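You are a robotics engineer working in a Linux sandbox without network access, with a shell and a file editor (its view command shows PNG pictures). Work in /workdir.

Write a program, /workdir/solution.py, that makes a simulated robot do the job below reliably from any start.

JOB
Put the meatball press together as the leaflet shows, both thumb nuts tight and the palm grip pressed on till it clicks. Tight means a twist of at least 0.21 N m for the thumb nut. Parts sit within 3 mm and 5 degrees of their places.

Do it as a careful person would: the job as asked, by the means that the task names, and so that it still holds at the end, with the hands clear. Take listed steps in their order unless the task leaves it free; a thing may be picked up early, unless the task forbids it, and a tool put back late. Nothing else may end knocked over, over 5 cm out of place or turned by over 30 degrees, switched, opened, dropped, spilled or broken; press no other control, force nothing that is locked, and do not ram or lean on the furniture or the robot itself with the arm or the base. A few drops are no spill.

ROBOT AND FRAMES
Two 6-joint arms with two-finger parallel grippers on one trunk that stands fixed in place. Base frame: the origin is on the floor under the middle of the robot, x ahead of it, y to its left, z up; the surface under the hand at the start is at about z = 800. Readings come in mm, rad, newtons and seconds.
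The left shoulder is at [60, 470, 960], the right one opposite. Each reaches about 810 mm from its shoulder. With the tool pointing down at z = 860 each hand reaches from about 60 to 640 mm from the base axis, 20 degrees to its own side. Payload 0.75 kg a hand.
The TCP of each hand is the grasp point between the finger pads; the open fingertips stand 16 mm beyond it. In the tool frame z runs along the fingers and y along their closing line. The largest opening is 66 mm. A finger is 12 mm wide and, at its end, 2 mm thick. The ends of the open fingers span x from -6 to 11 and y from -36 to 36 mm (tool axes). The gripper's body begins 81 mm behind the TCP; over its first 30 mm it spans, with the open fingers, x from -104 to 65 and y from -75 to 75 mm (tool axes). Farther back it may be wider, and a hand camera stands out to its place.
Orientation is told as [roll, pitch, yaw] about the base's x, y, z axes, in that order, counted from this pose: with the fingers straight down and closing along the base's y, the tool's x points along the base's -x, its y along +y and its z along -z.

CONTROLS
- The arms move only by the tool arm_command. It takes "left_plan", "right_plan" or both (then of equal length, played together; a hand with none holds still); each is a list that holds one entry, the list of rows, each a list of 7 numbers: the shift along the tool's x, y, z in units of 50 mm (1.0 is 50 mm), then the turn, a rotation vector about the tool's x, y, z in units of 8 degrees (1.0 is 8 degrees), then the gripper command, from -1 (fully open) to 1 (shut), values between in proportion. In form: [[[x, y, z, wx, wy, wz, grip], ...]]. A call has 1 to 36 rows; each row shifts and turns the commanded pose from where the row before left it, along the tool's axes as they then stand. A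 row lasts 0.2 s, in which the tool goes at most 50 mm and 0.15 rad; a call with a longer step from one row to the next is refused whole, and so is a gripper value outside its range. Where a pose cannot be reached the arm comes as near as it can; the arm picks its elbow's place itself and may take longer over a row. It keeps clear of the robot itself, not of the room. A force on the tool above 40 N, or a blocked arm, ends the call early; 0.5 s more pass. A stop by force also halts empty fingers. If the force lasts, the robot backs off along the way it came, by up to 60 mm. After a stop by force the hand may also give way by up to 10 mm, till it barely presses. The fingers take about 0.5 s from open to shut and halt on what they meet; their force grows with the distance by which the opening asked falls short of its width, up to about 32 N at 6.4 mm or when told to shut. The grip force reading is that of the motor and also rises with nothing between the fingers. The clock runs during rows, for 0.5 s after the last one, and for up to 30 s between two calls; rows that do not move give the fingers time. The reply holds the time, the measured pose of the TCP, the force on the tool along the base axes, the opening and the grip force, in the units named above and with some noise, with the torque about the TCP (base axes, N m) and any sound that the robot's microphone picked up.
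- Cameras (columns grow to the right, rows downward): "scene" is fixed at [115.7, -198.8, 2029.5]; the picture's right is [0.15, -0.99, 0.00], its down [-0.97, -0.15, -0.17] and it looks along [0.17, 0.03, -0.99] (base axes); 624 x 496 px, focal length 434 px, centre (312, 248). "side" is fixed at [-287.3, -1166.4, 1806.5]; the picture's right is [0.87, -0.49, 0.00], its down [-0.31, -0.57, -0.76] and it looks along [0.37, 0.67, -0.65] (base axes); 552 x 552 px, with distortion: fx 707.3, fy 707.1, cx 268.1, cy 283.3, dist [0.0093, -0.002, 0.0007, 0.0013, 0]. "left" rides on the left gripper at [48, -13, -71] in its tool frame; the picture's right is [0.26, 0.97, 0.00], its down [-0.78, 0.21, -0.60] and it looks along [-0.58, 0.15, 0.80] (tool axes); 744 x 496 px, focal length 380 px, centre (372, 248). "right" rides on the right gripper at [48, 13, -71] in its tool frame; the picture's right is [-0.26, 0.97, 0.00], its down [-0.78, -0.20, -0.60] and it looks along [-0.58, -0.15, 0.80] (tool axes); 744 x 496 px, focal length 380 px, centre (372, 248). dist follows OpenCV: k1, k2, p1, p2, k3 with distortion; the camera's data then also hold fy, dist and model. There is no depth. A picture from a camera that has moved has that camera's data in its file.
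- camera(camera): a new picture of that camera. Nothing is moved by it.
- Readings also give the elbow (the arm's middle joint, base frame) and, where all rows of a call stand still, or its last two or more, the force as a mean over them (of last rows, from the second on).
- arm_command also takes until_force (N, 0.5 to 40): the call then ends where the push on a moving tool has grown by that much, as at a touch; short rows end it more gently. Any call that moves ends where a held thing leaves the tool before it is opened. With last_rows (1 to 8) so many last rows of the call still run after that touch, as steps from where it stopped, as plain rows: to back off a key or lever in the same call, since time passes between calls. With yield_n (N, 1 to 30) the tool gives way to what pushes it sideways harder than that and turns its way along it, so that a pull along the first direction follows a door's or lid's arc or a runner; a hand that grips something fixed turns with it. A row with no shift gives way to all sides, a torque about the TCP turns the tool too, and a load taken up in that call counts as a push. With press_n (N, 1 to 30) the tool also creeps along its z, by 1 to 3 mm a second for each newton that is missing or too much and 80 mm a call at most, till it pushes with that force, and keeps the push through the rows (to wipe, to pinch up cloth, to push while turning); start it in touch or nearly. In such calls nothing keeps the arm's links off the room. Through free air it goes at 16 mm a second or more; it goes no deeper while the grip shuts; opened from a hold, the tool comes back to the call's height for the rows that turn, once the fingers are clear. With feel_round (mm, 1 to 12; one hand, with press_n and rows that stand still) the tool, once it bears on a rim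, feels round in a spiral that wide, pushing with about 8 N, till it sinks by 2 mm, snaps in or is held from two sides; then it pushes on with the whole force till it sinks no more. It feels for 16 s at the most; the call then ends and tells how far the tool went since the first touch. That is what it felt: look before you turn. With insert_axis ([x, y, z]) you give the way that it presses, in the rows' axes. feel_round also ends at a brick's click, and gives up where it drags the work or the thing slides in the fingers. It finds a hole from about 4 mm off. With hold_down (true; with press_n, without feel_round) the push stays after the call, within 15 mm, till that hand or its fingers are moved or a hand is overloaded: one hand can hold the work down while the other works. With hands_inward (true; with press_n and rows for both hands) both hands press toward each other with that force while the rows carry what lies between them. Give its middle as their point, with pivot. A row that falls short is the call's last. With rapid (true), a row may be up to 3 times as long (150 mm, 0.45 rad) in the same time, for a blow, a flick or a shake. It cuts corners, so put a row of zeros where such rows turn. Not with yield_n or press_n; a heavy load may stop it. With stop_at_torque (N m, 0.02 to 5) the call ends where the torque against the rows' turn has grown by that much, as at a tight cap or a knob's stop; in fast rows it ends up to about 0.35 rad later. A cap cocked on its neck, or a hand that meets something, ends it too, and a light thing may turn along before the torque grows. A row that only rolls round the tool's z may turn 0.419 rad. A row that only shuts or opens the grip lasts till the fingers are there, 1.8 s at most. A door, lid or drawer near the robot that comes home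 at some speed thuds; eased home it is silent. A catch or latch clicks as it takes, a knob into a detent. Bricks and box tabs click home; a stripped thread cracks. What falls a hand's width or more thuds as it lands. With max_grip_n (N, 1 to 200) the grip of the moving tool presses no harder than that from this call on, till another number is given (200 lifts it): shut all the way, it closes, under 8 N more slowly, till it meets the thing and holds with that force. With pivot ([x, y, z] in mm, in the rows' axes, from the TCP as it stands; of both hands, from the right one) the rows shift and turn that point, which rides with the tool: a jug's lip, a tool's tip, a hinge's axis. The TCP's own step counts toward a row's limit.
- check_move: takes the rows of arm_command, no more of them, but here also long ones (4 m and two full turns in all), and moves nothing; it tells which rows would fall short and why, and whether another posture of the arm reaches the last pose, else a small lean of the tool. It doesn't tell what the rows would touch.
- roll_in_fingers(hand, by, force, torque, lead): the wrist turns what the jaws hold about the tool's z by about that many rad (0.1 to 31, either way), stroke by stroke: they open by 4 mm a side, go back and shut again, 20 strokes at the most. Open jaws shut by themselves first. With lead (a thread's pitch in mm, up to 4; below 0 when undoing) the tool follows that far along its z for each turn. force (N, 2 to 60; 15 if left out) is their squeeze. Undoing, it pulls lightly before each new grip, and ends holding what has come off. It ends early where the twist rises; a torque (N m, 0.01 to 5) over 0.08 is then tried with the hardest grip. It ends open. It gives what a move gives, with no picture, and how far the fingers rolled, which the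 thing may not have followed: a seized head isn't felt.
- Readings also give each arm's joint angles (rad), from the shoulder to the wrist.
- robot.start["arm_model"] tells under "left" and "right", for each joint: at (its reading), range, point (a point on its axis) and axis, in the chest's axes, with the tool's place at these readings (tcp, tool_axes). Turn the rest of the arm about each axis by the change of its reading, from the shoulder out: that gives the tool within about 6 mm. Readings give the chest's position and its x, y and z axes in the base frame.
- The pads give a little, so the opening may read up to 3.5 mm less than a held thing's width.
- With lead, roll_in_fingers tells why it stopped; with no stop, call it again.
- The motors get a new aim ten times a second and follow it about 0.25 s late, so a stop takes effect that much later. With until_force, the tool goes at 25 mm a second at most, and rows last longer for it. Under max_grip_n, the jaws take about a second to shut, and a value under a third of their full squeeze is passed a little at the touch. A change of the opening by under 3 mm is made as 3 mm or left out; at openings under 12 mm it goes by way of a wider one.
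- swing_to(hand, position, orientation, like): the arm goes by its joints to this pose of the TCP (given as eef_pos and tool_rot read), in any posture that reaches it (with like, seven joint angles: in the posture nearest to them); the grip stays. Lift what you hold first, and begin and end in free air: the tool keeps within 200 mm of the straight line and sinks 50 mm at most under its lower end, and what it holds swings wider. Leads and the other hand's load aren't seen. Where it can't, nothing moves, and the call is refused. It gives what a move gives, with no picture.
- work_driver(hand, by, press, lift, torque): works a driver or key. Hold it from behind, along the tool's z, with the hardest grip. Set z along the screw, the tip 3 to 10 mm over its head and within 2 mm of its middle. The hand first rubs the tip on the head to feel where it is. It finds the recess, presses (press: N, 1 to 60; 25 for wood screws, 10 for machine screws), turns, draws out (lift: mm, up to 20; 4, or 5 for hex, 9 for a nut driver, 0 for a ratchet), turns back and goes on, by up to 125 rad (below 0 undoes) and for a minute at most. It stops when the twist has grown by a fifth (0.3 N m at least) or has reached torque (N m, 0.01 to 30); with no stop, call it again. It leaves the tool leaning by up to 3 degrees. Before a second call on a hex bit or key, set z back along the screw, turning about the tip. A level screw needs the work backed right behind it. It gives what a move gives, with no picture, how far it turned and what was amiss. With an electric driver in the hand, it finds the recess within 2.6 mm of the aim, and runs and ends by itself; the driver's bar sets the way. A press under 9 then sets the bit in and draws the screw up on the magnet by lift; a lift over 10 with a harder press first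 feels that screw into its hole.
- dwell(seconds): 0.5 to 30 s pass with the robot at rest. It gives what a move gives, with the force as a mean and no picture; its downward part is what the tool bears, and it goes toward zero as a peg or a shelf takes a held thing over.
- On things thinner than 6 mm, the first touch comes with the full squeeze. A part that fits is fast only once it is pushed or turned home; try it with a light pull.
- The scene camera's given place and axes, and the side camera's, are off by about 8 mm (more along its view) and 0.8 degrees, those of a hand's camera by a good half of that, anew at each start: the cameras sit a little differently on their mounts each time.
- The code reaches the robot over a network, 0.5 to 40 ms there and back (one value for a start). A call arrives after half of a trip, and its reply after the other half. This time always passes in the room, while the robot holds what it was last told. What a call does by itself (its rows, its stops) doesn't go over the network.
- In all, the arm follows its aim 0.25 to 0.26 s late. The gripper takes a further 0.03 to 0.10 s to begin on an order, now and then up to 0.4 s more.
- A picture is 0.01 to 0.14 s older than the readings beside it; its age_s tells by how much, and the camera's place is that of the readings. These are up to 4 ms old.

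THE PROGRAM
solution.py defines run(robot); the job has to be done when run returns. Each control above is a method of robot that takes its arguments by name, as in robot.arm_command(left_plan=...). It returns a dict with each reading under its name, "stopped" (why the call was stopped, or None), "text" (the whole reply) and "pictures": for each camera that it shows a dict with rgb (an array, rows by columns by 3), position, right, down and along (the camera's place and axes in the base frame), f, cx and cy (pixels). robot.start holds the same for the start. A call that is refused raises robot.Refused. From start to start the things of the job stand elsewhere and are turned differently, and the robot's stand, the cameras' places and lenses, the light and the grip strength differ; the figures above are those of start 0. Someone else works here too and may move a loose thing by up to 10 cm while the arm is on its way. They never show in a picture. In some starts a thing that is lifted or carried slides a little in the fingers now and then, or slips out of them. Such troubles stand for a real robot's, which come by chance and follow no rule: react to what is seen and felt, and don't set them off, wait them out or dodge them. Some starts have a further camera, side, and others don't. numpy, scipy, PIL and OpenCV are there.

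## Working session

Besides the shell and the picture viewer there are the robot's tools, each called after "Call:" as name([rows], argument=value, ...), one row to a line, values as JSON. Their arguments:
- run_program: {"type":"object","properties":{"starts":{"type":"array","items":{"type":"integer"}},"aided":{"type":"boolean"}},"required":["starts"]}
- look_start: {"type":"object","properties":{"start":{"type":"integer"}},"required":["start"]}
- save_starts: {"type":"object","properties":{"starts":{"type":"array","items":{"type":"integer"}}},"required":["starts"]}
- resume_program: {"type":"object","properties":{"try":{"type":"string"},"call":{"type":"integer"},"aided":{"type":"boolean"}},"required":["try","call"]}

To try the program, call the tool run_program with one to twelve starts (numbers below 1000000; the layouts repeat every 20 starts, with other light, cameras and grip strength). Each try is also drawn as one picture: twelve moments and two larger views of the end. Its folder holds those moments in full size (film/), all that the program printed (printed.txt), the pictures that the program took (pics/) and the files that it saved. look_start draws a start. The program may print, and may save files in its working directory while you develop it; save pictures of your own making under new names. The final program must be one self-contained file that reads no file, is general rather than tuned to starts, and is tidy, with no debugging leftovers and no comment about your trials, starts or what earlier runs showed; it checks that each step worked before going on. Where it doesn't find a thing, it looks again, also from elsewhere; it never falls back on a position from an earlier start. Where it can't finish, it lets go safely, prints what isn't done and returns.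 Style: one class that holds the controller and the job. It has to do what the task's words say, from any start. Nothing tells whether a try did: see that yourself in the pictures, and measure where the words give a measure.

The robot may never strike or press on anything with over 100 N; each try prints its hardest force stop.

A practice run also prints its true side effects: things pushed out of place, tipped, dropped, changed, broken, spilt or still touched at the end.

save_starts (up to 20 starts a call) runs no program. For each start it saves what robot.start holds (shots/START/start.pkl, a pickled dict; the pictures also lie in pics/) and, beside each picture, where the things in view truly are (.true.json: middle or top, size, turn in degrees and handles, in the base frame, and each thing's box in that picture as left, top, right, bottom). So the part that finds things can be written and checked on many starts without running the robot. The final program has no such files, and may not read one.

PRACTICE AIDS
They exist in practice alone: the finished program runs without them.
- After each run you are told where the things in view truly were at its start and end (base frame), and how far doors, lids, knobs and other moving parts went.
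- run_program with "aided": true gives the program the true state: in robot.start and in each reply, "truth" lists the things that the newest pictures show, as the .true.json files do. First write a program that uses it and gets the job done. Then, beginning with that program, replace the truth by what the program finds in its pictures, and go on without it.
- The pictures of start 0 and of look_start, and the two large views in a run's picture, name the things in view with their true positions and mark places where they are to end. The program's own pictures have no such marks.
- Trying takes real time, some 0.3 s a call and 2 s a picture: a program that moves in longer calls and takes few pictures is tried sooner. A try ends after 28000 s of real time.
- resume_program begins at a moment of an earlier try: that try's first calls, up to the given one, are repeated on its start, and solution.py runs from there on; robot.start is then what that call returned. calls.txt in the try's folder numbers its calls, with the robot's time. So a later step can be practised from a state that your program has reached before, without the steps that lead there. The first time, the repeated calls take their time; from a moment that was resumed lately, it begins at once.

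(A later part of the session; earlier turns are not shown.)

```bash
cd /workdir/dev; ls; wc -l src/*.py; cat build.py; awk 'length>120 {print FILENAME": "FNR": "length}' src/*.py
```

```text
__pycache__
an1.py
an2.py
an3.py
an4.py
ba.py
build.py
cal1.py
cal8.py
calls.py
clumsy.py
dev.py
devbot.py
ed.py
exp_a.py
exp_b.py
exp_c.py
exp_cal.py
exp_fric.py
exp_n.py
exp_p.py
exp_q.py
exp_s.py
exp_servo.py
exp_servo2.py
ffit.py
fing.py
fing2.py
fz.py
grip1.py
kfit.py
kfit2.py
kin.py
leaf.py
lib.py
off.py
old
ov.py
pics.py
pr.py
press.py
prof.py
replay.py
room.py
sag.py
shape_fit.py
shapes.py
sheet.py
src
src_029
src_030
src_032
src_034
t1.out
t1.py
t2.out
t2.py
t_any.py
t_arr.py
t_arr0.py
t_cal.py
t_cov.py
t_cr.py
t_det.py
t_det2.py
t_end.py
t_f.py
t_fa.py
t_fa2.py
t_flip.py
t_hist.py
t_low.py
t_moved.py
t_nut.py
t_plan.py
t_prof.py
t_rect.py
t_slide.py
t_slips.py
t_stat.py
top.py
tr.py
two.py
vis.py
wrap.py
z.py
    44 src/00_head.py
   130 src/05_geom.py
   252 src/07_shapes.py
   253 src/08_pictures.py
    24 src/10_class.py
   152 src/20_motion.py
   264 src/30_plan.py
    37 src/35_views.py
   298 src/40_belief.py
   108 src/45_search.py
   251 src/50_handling.py
    82 src/60_nuts.py
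    89 src/70_job.py
     3 src/99_tail.py
  1987 total
import glob,sys
def build():
    t=''.join(open(f).read() for f in sorted(glob.glob('/workdir/dev/src/*.py')))
    open('/workdir/dev/press.py','w').write(t); return t
if __name__=='__main__':
    t=build()
    if len(sys.argv)>1 and sys.argv[1]=='final': open('/workdir/solution.py','w').write(t)
    elif len(sys.argv)>1: open('/workdir/solution.py','w').write(f"import sys\nsys.path.insert(0,'/workdir/dev')\nfrom {sys.argv[1]} import run\n")
src/00_head.py: 35: 126
src/07_shapes.py: 10: 121
src/07_shapes.py: 28: 124
src/07_shapes.py: 59: 141
src/07_shapes.py: 67: 127
src/07_shapes.py: 82: 125
src/07_shapes.py: 119: 134
src/07_shapes.py: 224: 129
src/07_shapes.py: 237: 123
src/08_pictures.py: 110: 130
src/08_pictures.py: 150: 134
src/08_pictures.py: 166: 127
src/08_pictures.py: 214: 133
src/20_motion.py: 67: 135
src/20_motion.py: 78: 136
src/20_motion.py: 95: 122
src/20_motion.py: 106: 122
src/20_motion.py: 133: 134
src/30_plan.py: 25: 124
src/30_plan.py: 53: 129
src/30_plan.py: 84: 134
src/30_plan.py: 130: 137
src/30_plan.py: 153: 128
src/30_plan.py: 219: 128
src/35_views.py: 4: 122
src/40_belief.py: 159: 126
src/40_belief.py: 208: 125
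src/40_belief.py: 239: 124
src/40_belief.py: 254: 123
src/40_belief.py: 268: 131
src/40_belief.py: 284: 124
src/45_search.py: 13: 134
src/45_search.py: 91: 131
src/50_handling.py: 74: 138
src/50_handling.py: 151: 137
src/50_handling.py: 180: 122
src/50_handling.py: 213: 129
src/60_nuts.py: 28: 131
src/60_nuts.py: 46: 122
src/70_job.py: 5: 127
```

```bash
cd /workdir/dev; cat src/00_head.py src/05_geom.py src/07_shapes.py
```

```text
"""Assembles the meatball press with two soft arms, guided by the hands' cameras.

Lengths are in mm, angles in rad. A pose is a pair (position, axes) in the robot's base frame.
"""
from functools import partial
from itertools import product
from types import SimpleNamespace as Record

import cv2
import numpy as np
from scipy.spatial.transform import Rotation

# ---------------------------------------------------------------- the robot

HANDS = ('left', 'right')
OTHER = {'left': 'right', 'right': 'left'}
SIDE = {'left': 1, 'right': -1}
SHOULDER = {hand: np.array([60., 470. * SIDE[hand], 960.]) for hand in HANDS}
READING_SIGN = {'left': np.array([-1., 1, 1, -1, 1, -1]), 'right': np.ones(6)}
JOINT_AXIS = (2, 1, 1, 2, 1, 2)
JOINT_LOW = np.array([-2.0, -1.5, 0.46, -2.9, 0.28, -2.92])
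JOINT_HIGH = np.array([2.0, 1.15, 2.75, 2.9, 2.05, 2.92])
LINK = np.array([[0, 0, 0], [59.55, 0, 300], [0, 0, 200], [0, 0, 100], [0, 0, 104.74], [0, 0, 95]])
LINK_MASS = np.array([0, .793, .322, .415, .115, .594])
LINK_CENTRE = np.array([[0, 0, 0], [21, 0, 226], [0, 0, 106], [0, 7, 51], [-10, 0, 47], [-24, 0, 4]])
SAG = np.array([0, 1.5, 2.5, 12, 10, 10]) * 1e-3  # rad for each N m of the arm's own weight
GIVE = np.array([23, 3.8, 4.4, 100, 27, 96]) * 1e-3  # rad for each N m of a load
FRICTION = np.array([1.5, 9.5, 6.5, 1.5, 3, 2]) * 1e-3  # how far a joint's aim has to lead it
CREEP_TIME = 12.  # s in which a resting joint makes up most of that lead
FULL_OPENING = 66.
DOWN = np.diag([-1., 1, -1])
UP = np.array([0., 0, 1])

# How an arm and its camera differ from their readings: the unknowns and their spreads. PLAY changes with the posture.
OFFSET, FLEX, PLAY, STAND, LEAN, MOUNT = slice(0, 6), slice(6, 12), slice(12, 18), slice(18, 21), slice(21, 24), slice(24, 30)
ARM_SPREAD = np.r_[.01, .02, .02, .03, .03, .05, 1e-6, .002, .002, .008, .008, .004, .001, .001, .001, .002, .002, .002,
                   [5] * 3, [.006] * 3, [5.5] * 3, [.007] * 3]

# A finger's sections: tool z, then from and to along tool x, then its two faces beyond the half opening.
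FINGER = np.array([[16, -1.5, 8.3, 0, 2], [0, -6.5, 13, 1.3, 9.5], [-20, -14, 19, 3, 18],
                   [-45, -24, 28, 5, 26], [-56, -22, 24, 6, 26], [-75, -18, 20, 7, 26]])
PAD = np.array([3.3, 0, 6])
# The corners of its outline in the hand's own camera, likewise.
FINGER_RIDGE = np.array([[15.7, 17.5, -20], [8.2, 2.1, 16], [8.3, 0, 16], [-1.6, 0, 16], [-14.2, 3.5, -20]])

# ---------------------------------------------------------------- geometry

def turn(vector):
    """The rotation matrix of a rotation vector."""
    return Rotation.from_rotvec(vector).as_matrix()


def turn_vector(axes):
    """The rotation vector of a rotation matrix."""
    return Rotation.from_matrix(axes).as_rotvec()


def spin(axis, angle):
    """Rotation matrices about a coordinate axis."""
    angle = np.asarray(angle, float)
    i, j = (axis + 1) % 3, (axis + 2) % 3
    out = np.zeros(angle.shape + (3, 3))
    out[..., axis, axis] = 1
    out[..., i, i] = out[..., j, j] = np.cos(angle)
    out[..., j, i] = np.sin(angle)
    out[..., i, j] = -out[..., j, i]
    return out


def apply(axes, vector):
    """Rotates vectors, each by its own matrix."""
    return (axes @ np.asarray(vector, float)[..., None])[..., 0]


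def wrap(angle, period=2 * np.pi):
    return (angle + period / 2) % period - period / 2


def onto(pose, local):
    """A pose given in the axes of another pose, in the axes that this one is given in."""
    return pose[0] + apply(pose[1], local[0]), pose[1] @ local[1]


def inverse(pose):
    back = np.swapaxes(pose[1], -1, -2)
    return -apply(back, pose[0]), back


def raised(pose, height):
    return pose[0] + UP * height, pose[1]


def backed(pose, distance):
    """A tool's pose drawn back along its fingers."""
    return pose[0] - distance * pose[1][..., 2], pose[1]


def bearing_of(vector):
    return np.arctan2(vector[..., 1], vector[..., 0])


def lean_of(axes):
    """How many degrees the z axis is off the vertical."""
    return np.degrees(np.arccos(np.clip(axes[..., 2, 2], -1, 1)))


def twisted(pose, twist):
    """A pose shifted and turned about its own origin."""
    return pose[0] + twist[..., :3], turn(twist[..., 3:]) @ pose[1]


def carry(lever):
    """The matrix that gives, from the twist at one point, the twist at a point that much farther on."""
    matrix = np.eye(6)
    matrix[:3, 3:] = np.cross(lever, np.eye(3))
    return matrix


def attitude(heading, tilt, roll=0.):
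    """Tool axes that point along heading, tilted up from straight down; with no roll the camera hangs below."""
    return spin(2, heading) @ spin(1, -np.asarray(tilt, float)) @ DOWN @ spin(2, roll)


def links(angles):
    """Origins (the last is the TCP) and axes of an arm's links, counted from its shoulder."""
    origins, frames, axes = [np.zeros(angles.shape[:-1] + (3,))], [], np.eye(3)
    for i in range(6):
        axes = axes @ spin(JOINT_AXIS[i], angles[..., i])
        frames.append(axes)
        origins.append(origins[-1] + axes @ LINK[i])
    return np.stack(origins, -2), np.stack(frames, -3)


def joint_angles(position, axes):
    """The angles that bring the tool to a pose counted from the shoulder; NaN where it is out of reach."""
    wrist = position - axes[..., 2] * (LINK[4, 2] + LINK[5, 2])
    upper, fore, bend = np.hypot(LINK[1, 0], LINK[1, 2]), LINK[2, 2] + LINK[3, 2], np.arctan2(LINK[1, 0], LINK[1, 2])
    out, span = np.hypot(wrist[..., 0], wrist[..., 1]), np.linalg.norm(wrist, axis=-1)
    with np.errstate(invalid='ignore'):
        shoulder = np.arctan2(out, wrist[..., 2]) - np.arccos((upper**2 + span**2 - fore**2)
                                                              / (2 * upper * span)) - bend
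        elbow = np.arccos((span**2 - upper**2 - fore**2) / (2 * upper * fore)) + bend
    waist = np.arctan2(wrist[..., 1], wrist[..., 0])
    rest = np.swapaxes(spin(2, waist) @ spin(1, shoulder + elbow), -1, -2) @ axes
    return np.stack([waist, shoulder, elbow, np.arctan2(rest[..., 1, 2], rest[..., 0, 2]),
                     np.arccos(np.clip(rest[..., 2, 2], -1, 1)), np.arctan2(rest[..., 2, 1], -rest[..., 2, 0])], -1)


def weight_torques(angles, load=0.):
    """Joint torques (N m) from the arm's own weight, and from a load (kg) at the TCP."""
    origins, frames = links(angles)
    pivots = origins[..., :6, :]
    axes = np.stack([frames[..., i, :, JOINT_AXIS[i]] for i in range(6)], -2)
    moments = (pivots + apply(frames, LINK_CENTRE)) * LINK_MASS[:, None]
    own = np.flip(np.cumsum(np.flip(moments, -2), -2), -2) - pivots * np.cumsum(LINK_MASS[::-1])[::-1, None]
    carried = (origins[..., 6:, :] - pivots) * load
    return [(np.cross(moment, UP) * axes).sum(-1) * -9.81e-3 for moment in (own, carried)]


def resampled(way, shares, marks):
    """The points at these shares of a way whose corners lie at these marks."""
    return np.stack([np.interp(shares * marks[-1], marks, column) for column in np.transpose(way)], 1)


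def marks_along(way):
    """About how far the arm has moved at each corner of a way through joint space."""
    return np.r_[0, np.cumsum(np.linalg.norm(np.diff(way, axis=0) * [500, 450, 350, 120, 180, 60], axis=1) + 1e-6)]


def eased(count):
    """Fractions of a way, one a row, that start and end gently."""
    t = np.arange(1, count + 1) / count
    return .5 * t + .5 * t * t * (3 - 2 * t)



# ---------------------------------------------------------------- the things

# What sets an edge off from its surroundings in a picture.
PLAIN, GREY, BLUE, RED, BRASS, WHITE, BLACK = range(7)


def block(x, y, z, look=PLAIN, edges='', hides=True):
    """A box between these limits. Its edges that count: t top, b bottom; in capitals also within the thing's outline."""
    low, high = np.array([x, y, z], float).T
    return Record(form='block', centre=(low + high) / 2, half=(high - low) / 2, look=look, edges=edges, hides=hides)


def drum(diameter, z, look=PLAIN, edges='', y=0., x=0., hides=True):
    """An upright cylinder; s among its edges stands for its sides."""
    return Record(form='drum', centre=np.array([x, y, (z[0] + z[1]) / 2]), look=look, edges=edges, hides=hides,
                  half=np.array([diameter, diameter, z[1] - z[0]]) / 2)


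def bore(diameter, z, look=PLAIN, y=0., edges='T'):
    """The rim of a hole in a face that looks up (T) or down (B)."""
    return Record(form='bore', centre=np.array([0., y, z]), half=np.array([diameter, diameter, 0]) / 2, look=look,
                  edges=edges, hides=False)


def border(piece, step=4.):
    """Points round a piece at mid height, the normals of its side there, their spacing and the quarter that they are in."""
    if piece.form == 'block':
        sides = []
        for quarter, normal in enumerate(np.array([[1., 0, 0], [0, 1, 0], [-1, 0, 0], [0, -1, 0]])):
            along = np.cross(UP, normal) * piece.half
            count = int(min(2 * np.abs(along).max() / step, 400 / step))
            points = normal * piece.half + along * np.linspace(-1, 1, 2 * count + 1)[1::2, None]
            sides.append((points, np.tile(normal, (count, 1)), np.full(count, 2 * np.abs(along).max() / count),
                          np.full(count, quarter)))
        points, normals, spacing, quarters = map(np.concatenate, zip(*sides))
        return piece.centre + points, normals, spacing, quarters
    count = 4 * int(4 + 1.2 * piece.half[0] / step)
    normals = spin(2, (np.arange(count) + .5) * 2 * np.pi / count)[..., 0]
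    return (piece.centre + normals * piece.half[0], -normals if piece.form == 'bore' else normals,
            np.full(count, 2 * np.pi * piece.half[0] / count), np.arange(count) * 4 // count)


def edge_table(shape):
    """Points on all edges of a shape that count; those of a drum's sides lie on its axis, with its radius given."""
    rows = []
    for number, piece in enumerate(shape):
        for letter in piece.edges:
            face = {'t': 1, 'b': -1, 's': 0}[letter.lower()]
            if face:
                points, normals, spacing, groups = border(piece)
                points = points + UP * face * piece.half[2]
            else:
                count = int(2 + piece.half[2] / 1.5)
                points = piece.centre + UP * piece.half[2] * np.tile(np.linspace(-1, 1, 2 * count + 1)[1::2],
                                                                     2)[:, None]
                normals, spacing, groups = 0 * points, 2 * piece.half[2] / count, np.repeat([0, 1], count)
            columns = spacing, groups + 4 * (face + 1) + 12 * number, face, piece.look, letter.isupper(), piece.form == 'bore', piece.half[0]
            rows.append((points, normals, *(np.broadcast_to(column, len(points)) for column in columns)))
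    names = 'points', 'normals', 'spacing', 'group', 'face', 'look', 'inner', 'hole', 'radius'
    return Record(**dict(zip(names, map(np.concatenate, zip(*rows)))))


def kind(name, shape, mass=0., width=0., grip_at=0., tilt=45., tip_floor=3., headings=None, offset=0., lies=(),
         reversible=False):
    """A sort of thing: how it looks, how it is taken (width and height of the grip, best tilt, lowest place of the fingertips)
    and how far its axis leans in each way that it can lie after a fall. These angles are in degrees."""
    height = max(piece.centre[2] + piece.half[2] for piece in shape)
    return Record(name=name, shape=shape, edges=edge_table(shape), mass=mass, width=width, grip_at=grip_at, tilt=tilt,
                  tip_floor=tip_floor,
                  headings=headings, offset=offset, lies=lies, reversible=reversible, round=shape[0].form == 'drum',
                  height=height,
                  middle=UP * height / 2, radius=max(piece.half[1] for piece in shape))


POST_Y, POST_TOP, POST_SHOULDER, BASE_TOP, ROD_TOP = 62., 187., 168.5, 20., 214.5
TABLE_Z, BOARD_FLOOR = 800., 9.
POSTS = (POST_Y, -POST_Y)
APPROACH, ATTEMPTS = 50., 8
DEPTHS = 1, .65, .4, .15, -.1
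BOARD_REGION = np.array([420, 0, TABLE_Z]), (220, 220)  # the middle of the table in front of the robot, and how far round it
TABLE_GRID = np.mgrid[-160:290:4, -480:570:4, 20:21][..., 0].transpose(1, 2, 0).astype(float)  # in the board's axes

BOARD = kind('draining board', [block((-105, 105), (-390, 390), (0, 11.2), BLUE, 'tb', hides=False)])
BASE = kind('base', [block((-54.8, 54.8), (-84.9, 84.9), (4, 19.2), RED, 'tb'), drum(64, (19.2, 26.5))]
            + [drum(8, (19.2, 183), PLAIN, 'S', y) for y in POSTS]
            + [drum(6, (183, POST_TOP), PLAIN, 'T', y) for y in POSTS])
CUP = kind('catch cup', [drum(54.5, (.6, 34.5), GREY, 'sb'), drum(54.5, (34.5, 36), WHITE, 'T'), bore(50, 36, WHITE)],
           .04, 54, 25, 40, lies=(90, 180))
SHORT_SPACER = kind('short spacer', [drum(20, (0, 52), BLACK, 'tsb')], .02, 20, 38, 58, lies=(90,), reversible=True)
CRADLE = kind('cradle plate', [block((-29, 29), (-80, 80), (0, 7.7), WHITE, 'Tb'), drum(54, (7.7, 15), WHITE, 'T')]
              + [bore(9.6, 7.7, WHITE, y) for y in POSTS],
              .19, 54, 12, 40, 8.5, headings=range(-15, 16, 5), lies=(180,))
DIE = kind('brass die', [drum(45.5, (.8, 13.8), BRASS, 'tsb'), drum(42.5, (0, 15)), drum(38.8, (15, 26), BRASS, 'Ts'),
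                         drum(36.3, (26, 27), BRASS, 'T'), bore(28, 27)], .2, 38.8, 22.5, 40, 17.5, lies=(90, 180))
RING = kind('seal ring', [drum(51.3, (0, 5.2), RED, 'tsb', hides=False), bore(40, 5.2, RED)], .005, 5.6, 3.5, 20, 1.2,
            offset=22.8)
BARREL = kind('barrel', [drum(47.4, (0, 57), GREY, 'sb'), drum(47.2, (57, 58), WHITE, 'T'), bore(40, 58, WHITE),
                         bore(40, 0, WHITE, edges='B')],
              .15, 47, 42, 45, lies=(90,), reversible=True)
PLUNGER = kind('plunger', [drum(39.5, (.3, 13.2), WHITE, 'Tsb'), drum(10.2, (13.2, 107.3), WHITE, 'ts')], .03, 10.2, 92,
               55, lies=(99,))
LONG_SPACER = kind('long spacer', [drum(20, (.3, 78), GREY, 'sb'), drum(20, (78, 79), WHITE, 'T'), bore(11, 79, WHITE),
                                   bore(11, .3, WHITE, edges='B')], .03, 20, 62, 55, lies=(90,), reversible=True)
BRIDGE = kind('bridge bar', [block((-15, 15), (-80, 80), (0, 10), RED, 'tb'), bore(12.2, 10)]
              + [bore(9.8, 10, PLAIN, y) for y in POSTS],
              .13, 30, 6.5, 30, headings=(90,))
NUT = kind('thumb nut', [drum(17.3, (0, 6), BRASS, 'sB'), drum(29.8, (6, 14.3), BRASS, 'TsB'),
                         drum(27.6, (14.3, 15), BRASS, 'T'), bore(8.4, 15),
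                         bore(8.4, 0, edges='B')],
           .06, 29.5, 10.5, 35, 3.5, lies=(45, 90, 180))
PALM_GRIP = kind('palm grip', [drum(23, (0, 17.5), BLACK, 'sb'), drum(35.5, (17.5, 26.5), BLACK, 'tsb'),
                               drum(24, (26.5, 31.5), BLACK, 't')],
                 .03, 35.5, 21.5, 35, lies=(78, 180))


def seat(sort, z, *gates, y=0., sinks=0.):
    """Where on the base a part is let go, how far it sinks then, and what guides it there, each with the height where that begins."""
    return Record(kind=sort, y=y, z=z, sinks=sinks, gates=gates, drop=gates[0][1] - z, part=None)


def leaflet_seats():
    """The seats of the parts, step by step."""
    posts = (BASE, POST_TOP), (BASE, POST_SHOULDER)
    return [[seat(CUP, BASE_TOP, (BASE, 26.5))], [seat(SHORT_SPACER, BASE_TOP, *posts, y=y) for y in POSTS],
            [seat(CRADLE, 72, *posts)],
            [seat(DIE, 80, (CRADLE, 87))], [seat(RING, 106.5, (DIE, 107), sinks=11.5)], [seat(BARREL, 100, (DIE, 107))],
            [seat(PLUNGER, 107, (BARREL, 158))], [seat(LONG_SPACER, 80, *posts, y=y) for y in POSTS],
            [seat(BRIDGE, 159, (PLUNGER, ROD_TOP), *posts)], [seat(NUT, 176, posts[0], y=y) for y in POSTS],
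            [seat(PALM_GRIP, 202.5, (PLUNGER, ROD_TOP), sinks=2)]]


NUT_HOME, THREAD_PITCH = 169., 1.25
NUT_TWIST = .29  # N m, safely above the 0.21 that counts as tight

# What a loose part may rest on, in the board's axes: the table and the board's floor, rim and ribs.
GROUND = ([block((-150, 900), (-900, 900), (-50, 0)), block((-105, 105), (-390, 390), (-50, BOARD_FLOOR))]
          + [block((x - 2, x + 2), (-390, 390), (0, 11.5)) for x in (-103, 103)]
          + [block((-105, 105), (y - 2, y + 2), (0, 11.5)) for y in (-388, 388)]
          + [block((-33, 95), (y - 2, y + 2), (0, 17)) for y in (165, 245)]
          + [block((24, 76), (y - 2, y + 2), (0, 17)) for y in (-221, -249)])
# What else the arms keep clear of: the board's pegs, the wares behind it and the leaflet.
SURROUNDINGS = (GROUND + [drum(9, (0, 25), x=-72, y=y) for y in (135, 190, 245, 300)]
                + [block((142, 900), (-900, -130), (0, 33)), block((150, 900), (260, 900), (0, 65)),
                   block((200, 900), (-900, 900), (0, 100)), block((-88, 120), (-845, -408), (0, 4))])
LEAFLET = block((0, 150), (-845, -412), (0, 318))
LEAFLET_FOOT, LEAFLET_LEAN = np.array([-86., 0, 0]), .555
UNSEEN_PARTS = block((-135, 165), (-440, 440), (0, 125))
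ROBOT_STAND = [block((-300, 180), (-700, 700), (700, 835))] + [drum(150, (800, 1000), x=60, y=y) for y in (-470, 470)]

# The first views of each hand: target (x, y towards its own side), distance, slope (degrees), swing, roll, opening.
SURVEY = ((-30, 10, 330, 55, 0, 0, 66), (-20, 60, 270, 45, .5, .6, 40), (-60, 180, 300, 80, .5, .6, 66),
          (-100, 260, 270, 60, 0, -.6, 66),
          (-80, 340, 270, 50, -.5, -.6, 66), (-40, 360, 270, 60, -.5, -.6, 66), (-20, 360, 270, 60, -.5, .6, 66))


def hand_balls(hand, opening):
    """Balls (x, y, z, radius in the tool frame) that cover a gripper and its wrist."""
    balls = []
    for z in (15, 12.5, 10, 7, 3.5, -.5, -5.5, -11.5, -19, -28, -38, -48, -58, -68):
        x0, x1, y0, y1 = (np.interp(-z, -FINGER[:, 0], column) for column in FINGER.T[1:])
        radius = (y1 - y0) / 2
        for x in np.linspace(x0 + .9 * radius, x1 - .9 * radius, 4):
            balls += [(x, side * (opening / 2 + y0 + radius), z, 1.1 * radius) for side in (-1, 1)]
    y = -13 * SIDE[hand]
    balls += [(x, along, -86.5, 15) for x in (-6, 12) for along in np.linspace(-64, 64, 11)]
    balls += [(54.5, y, -82, 16), (32, y / 2, -86, 9), (-9, 0, -108, 33), (-9, 0, -135, 35), (-8, 0, -165, 38),
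              (-50, 0, -122, 17)]
    balls += [(x, along, z, 19) for x, z in ((-96, -108), (-76, -118)) for along in (-9, 9)]
    return np.array(balls)


def solids(sort):
    return [piece for piece in sort.shape if piece.form != 'bore']


def flipped(sort):
    """A part's pose upside down in the same room, in its own axes."""
    return 2 * sort.middle, spin(1, np.pi)


def thing_balls(sort):
    """Balls that cover a part, in its own axes."""
    balls = []
    for piece in solids(sort):
        radius = max(piece.half.min(), 4.)
        spread = np.maximum(piece.half - radius, 0)
        grid = np.meshgrid(*(np.linspace(-s, s, int(1 + np.ceil(s / max(radius, 7)) * 2)) for s in spread))
        points = np.stack(grid, -1).reshape(-1, 3)
        if piece.form == 'drum' and spread[0]:
            points[:, :2] /= np.maximum(np.hypot(*points.T[:2]) / spread[0], 1)[:, None]
        balls += [(*point, 1.25 * radius) for point in points + piece.centre]
    return np.array(balls)


def distance_to(piece, points):
    """How far points, given in a shape's axes, are outside one of its pieces."""
    out = np.abs(points - piece.centre.astype(points.dtype))
    if piece.form == 'drum':
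        out = np.stack([np.hypot(out[..., 0], out[..., 1]), out[..., 2]], -1)
    out -= piece.half[3 - out.shape[-1]:].astype(points.dtype)
    return np.sqrt((np.maximum(out, 0)**2).sum(-1)) + np.minimum(out.max(-1), 0)


def first_hit(pieces, eye, points, grow):
    """The share of the way from eye to each point at which the pieces, grown by that much, are met; inf if never."""
    rays = points - eye
    rays[np.abs(rays) < 1e-9] = 1e-9
    first = np.full(len(points), np.inf)
    for piece in pieces:
        start, half = eye - piece.centre, piece.half + grow
        enter, leave = (-np.sign(rays) * half - start) / rays, (np.sign(rays) * half - start) / rays
        if piece.form == 'drum':
            length, towards = (rays[:, :2]**2).sum(1), -rays[:, :2] @ start[:2]
            root = np.sqrt(np.maximum(towards**2 - length * (start[:2] @ start[:2] - half[0]**2), 0))
            enter[:, 0], leave[:, 0] = (towards - root) / length, (towards + root) / length
        enter, leave = enter.max(1), leave.min(1)
        first = np.minimum(first, np.where((enter < leave) & (leave > 0), enter, np.inf))
    return first


def ground_heights(things):
    """The height, at each mm round the board's middle, of what a part may rest on: the ground and these (pose, pieces) pairs."""
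    heights = np.zeros((1201, 1801), np.float32)
    for (position, axes), pieces in [((np.zeros(3), np.eye(3)), GROUND[1:])] + things:
        for piece in pieces:
            corners = piece.centre + piece.half * [[1, 1, 1], [1, -1, 1], [-1, -1, 1], [-1, 1, 1]]
            rim = position + (border(piece)[0] + UP * piece.half[2] if piece.form == 'drum' else corners) @ axes.T
            face = cv2.fillConvexPoly(np.zeros_like(heights), np.rint(rim[:, 1::-1] + [900, 600]).astype(np.int32),
                                      rim[:, 2].mean())
            np.maximum(heights, face, out=heights)
    return heights


def resting_poses(sort, places, axes, ground):
    """How a part that is turned like this comes to rest with its middle over each of these places, in the board's axes."""
    rims = [(border(piece, 3. + sort.radius / 40)[0] - piece.centre) * [share, 1, 1] + piece.centre
            + UP * end * piece.half[2]
            for piece in solids(sort) for share in (1, .4) for end in (-1, 1)]
    feet = (np.vstack(rims) - sort.middle) @ axes.T
    feet = feet[feet[:, 2] < feet[:, 2].min() + 6.2]
    below = ground[tuple((feet[:, i, None] + places[:, i] + ground.shape[i] / 2).astype(int) for i in (0, 1))]
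    leans = np.zeros((1, 3))
    if np.ptp(below, axis=0).any() and sort.height < 2 * sort.radius and abs(axes[2, 2]) > .9:
        steepest = np.minimum(7 / sort.shape[0].half[1::-1], .48)
        leans = np.kron(np.linspace(-1, 1, 17)[:, None], np.eye(3)[:2] * steepest[:, None]) @ axes.T
    leanings = turn(leans)
    heights = np.stack([(below - (feet @ rise).astype(np.float32)[:, None]).max(0) for rise in leanings[:, 2]], 1)
    best = np.argmin(heights + np.abs(leans).sum(1) * 3, 1)
    return np.c_[places, heights[np.arange(len(places)),
                                 best]] - leanings[best] @ axes @ sort.middle, leanings[best] @ axes
```

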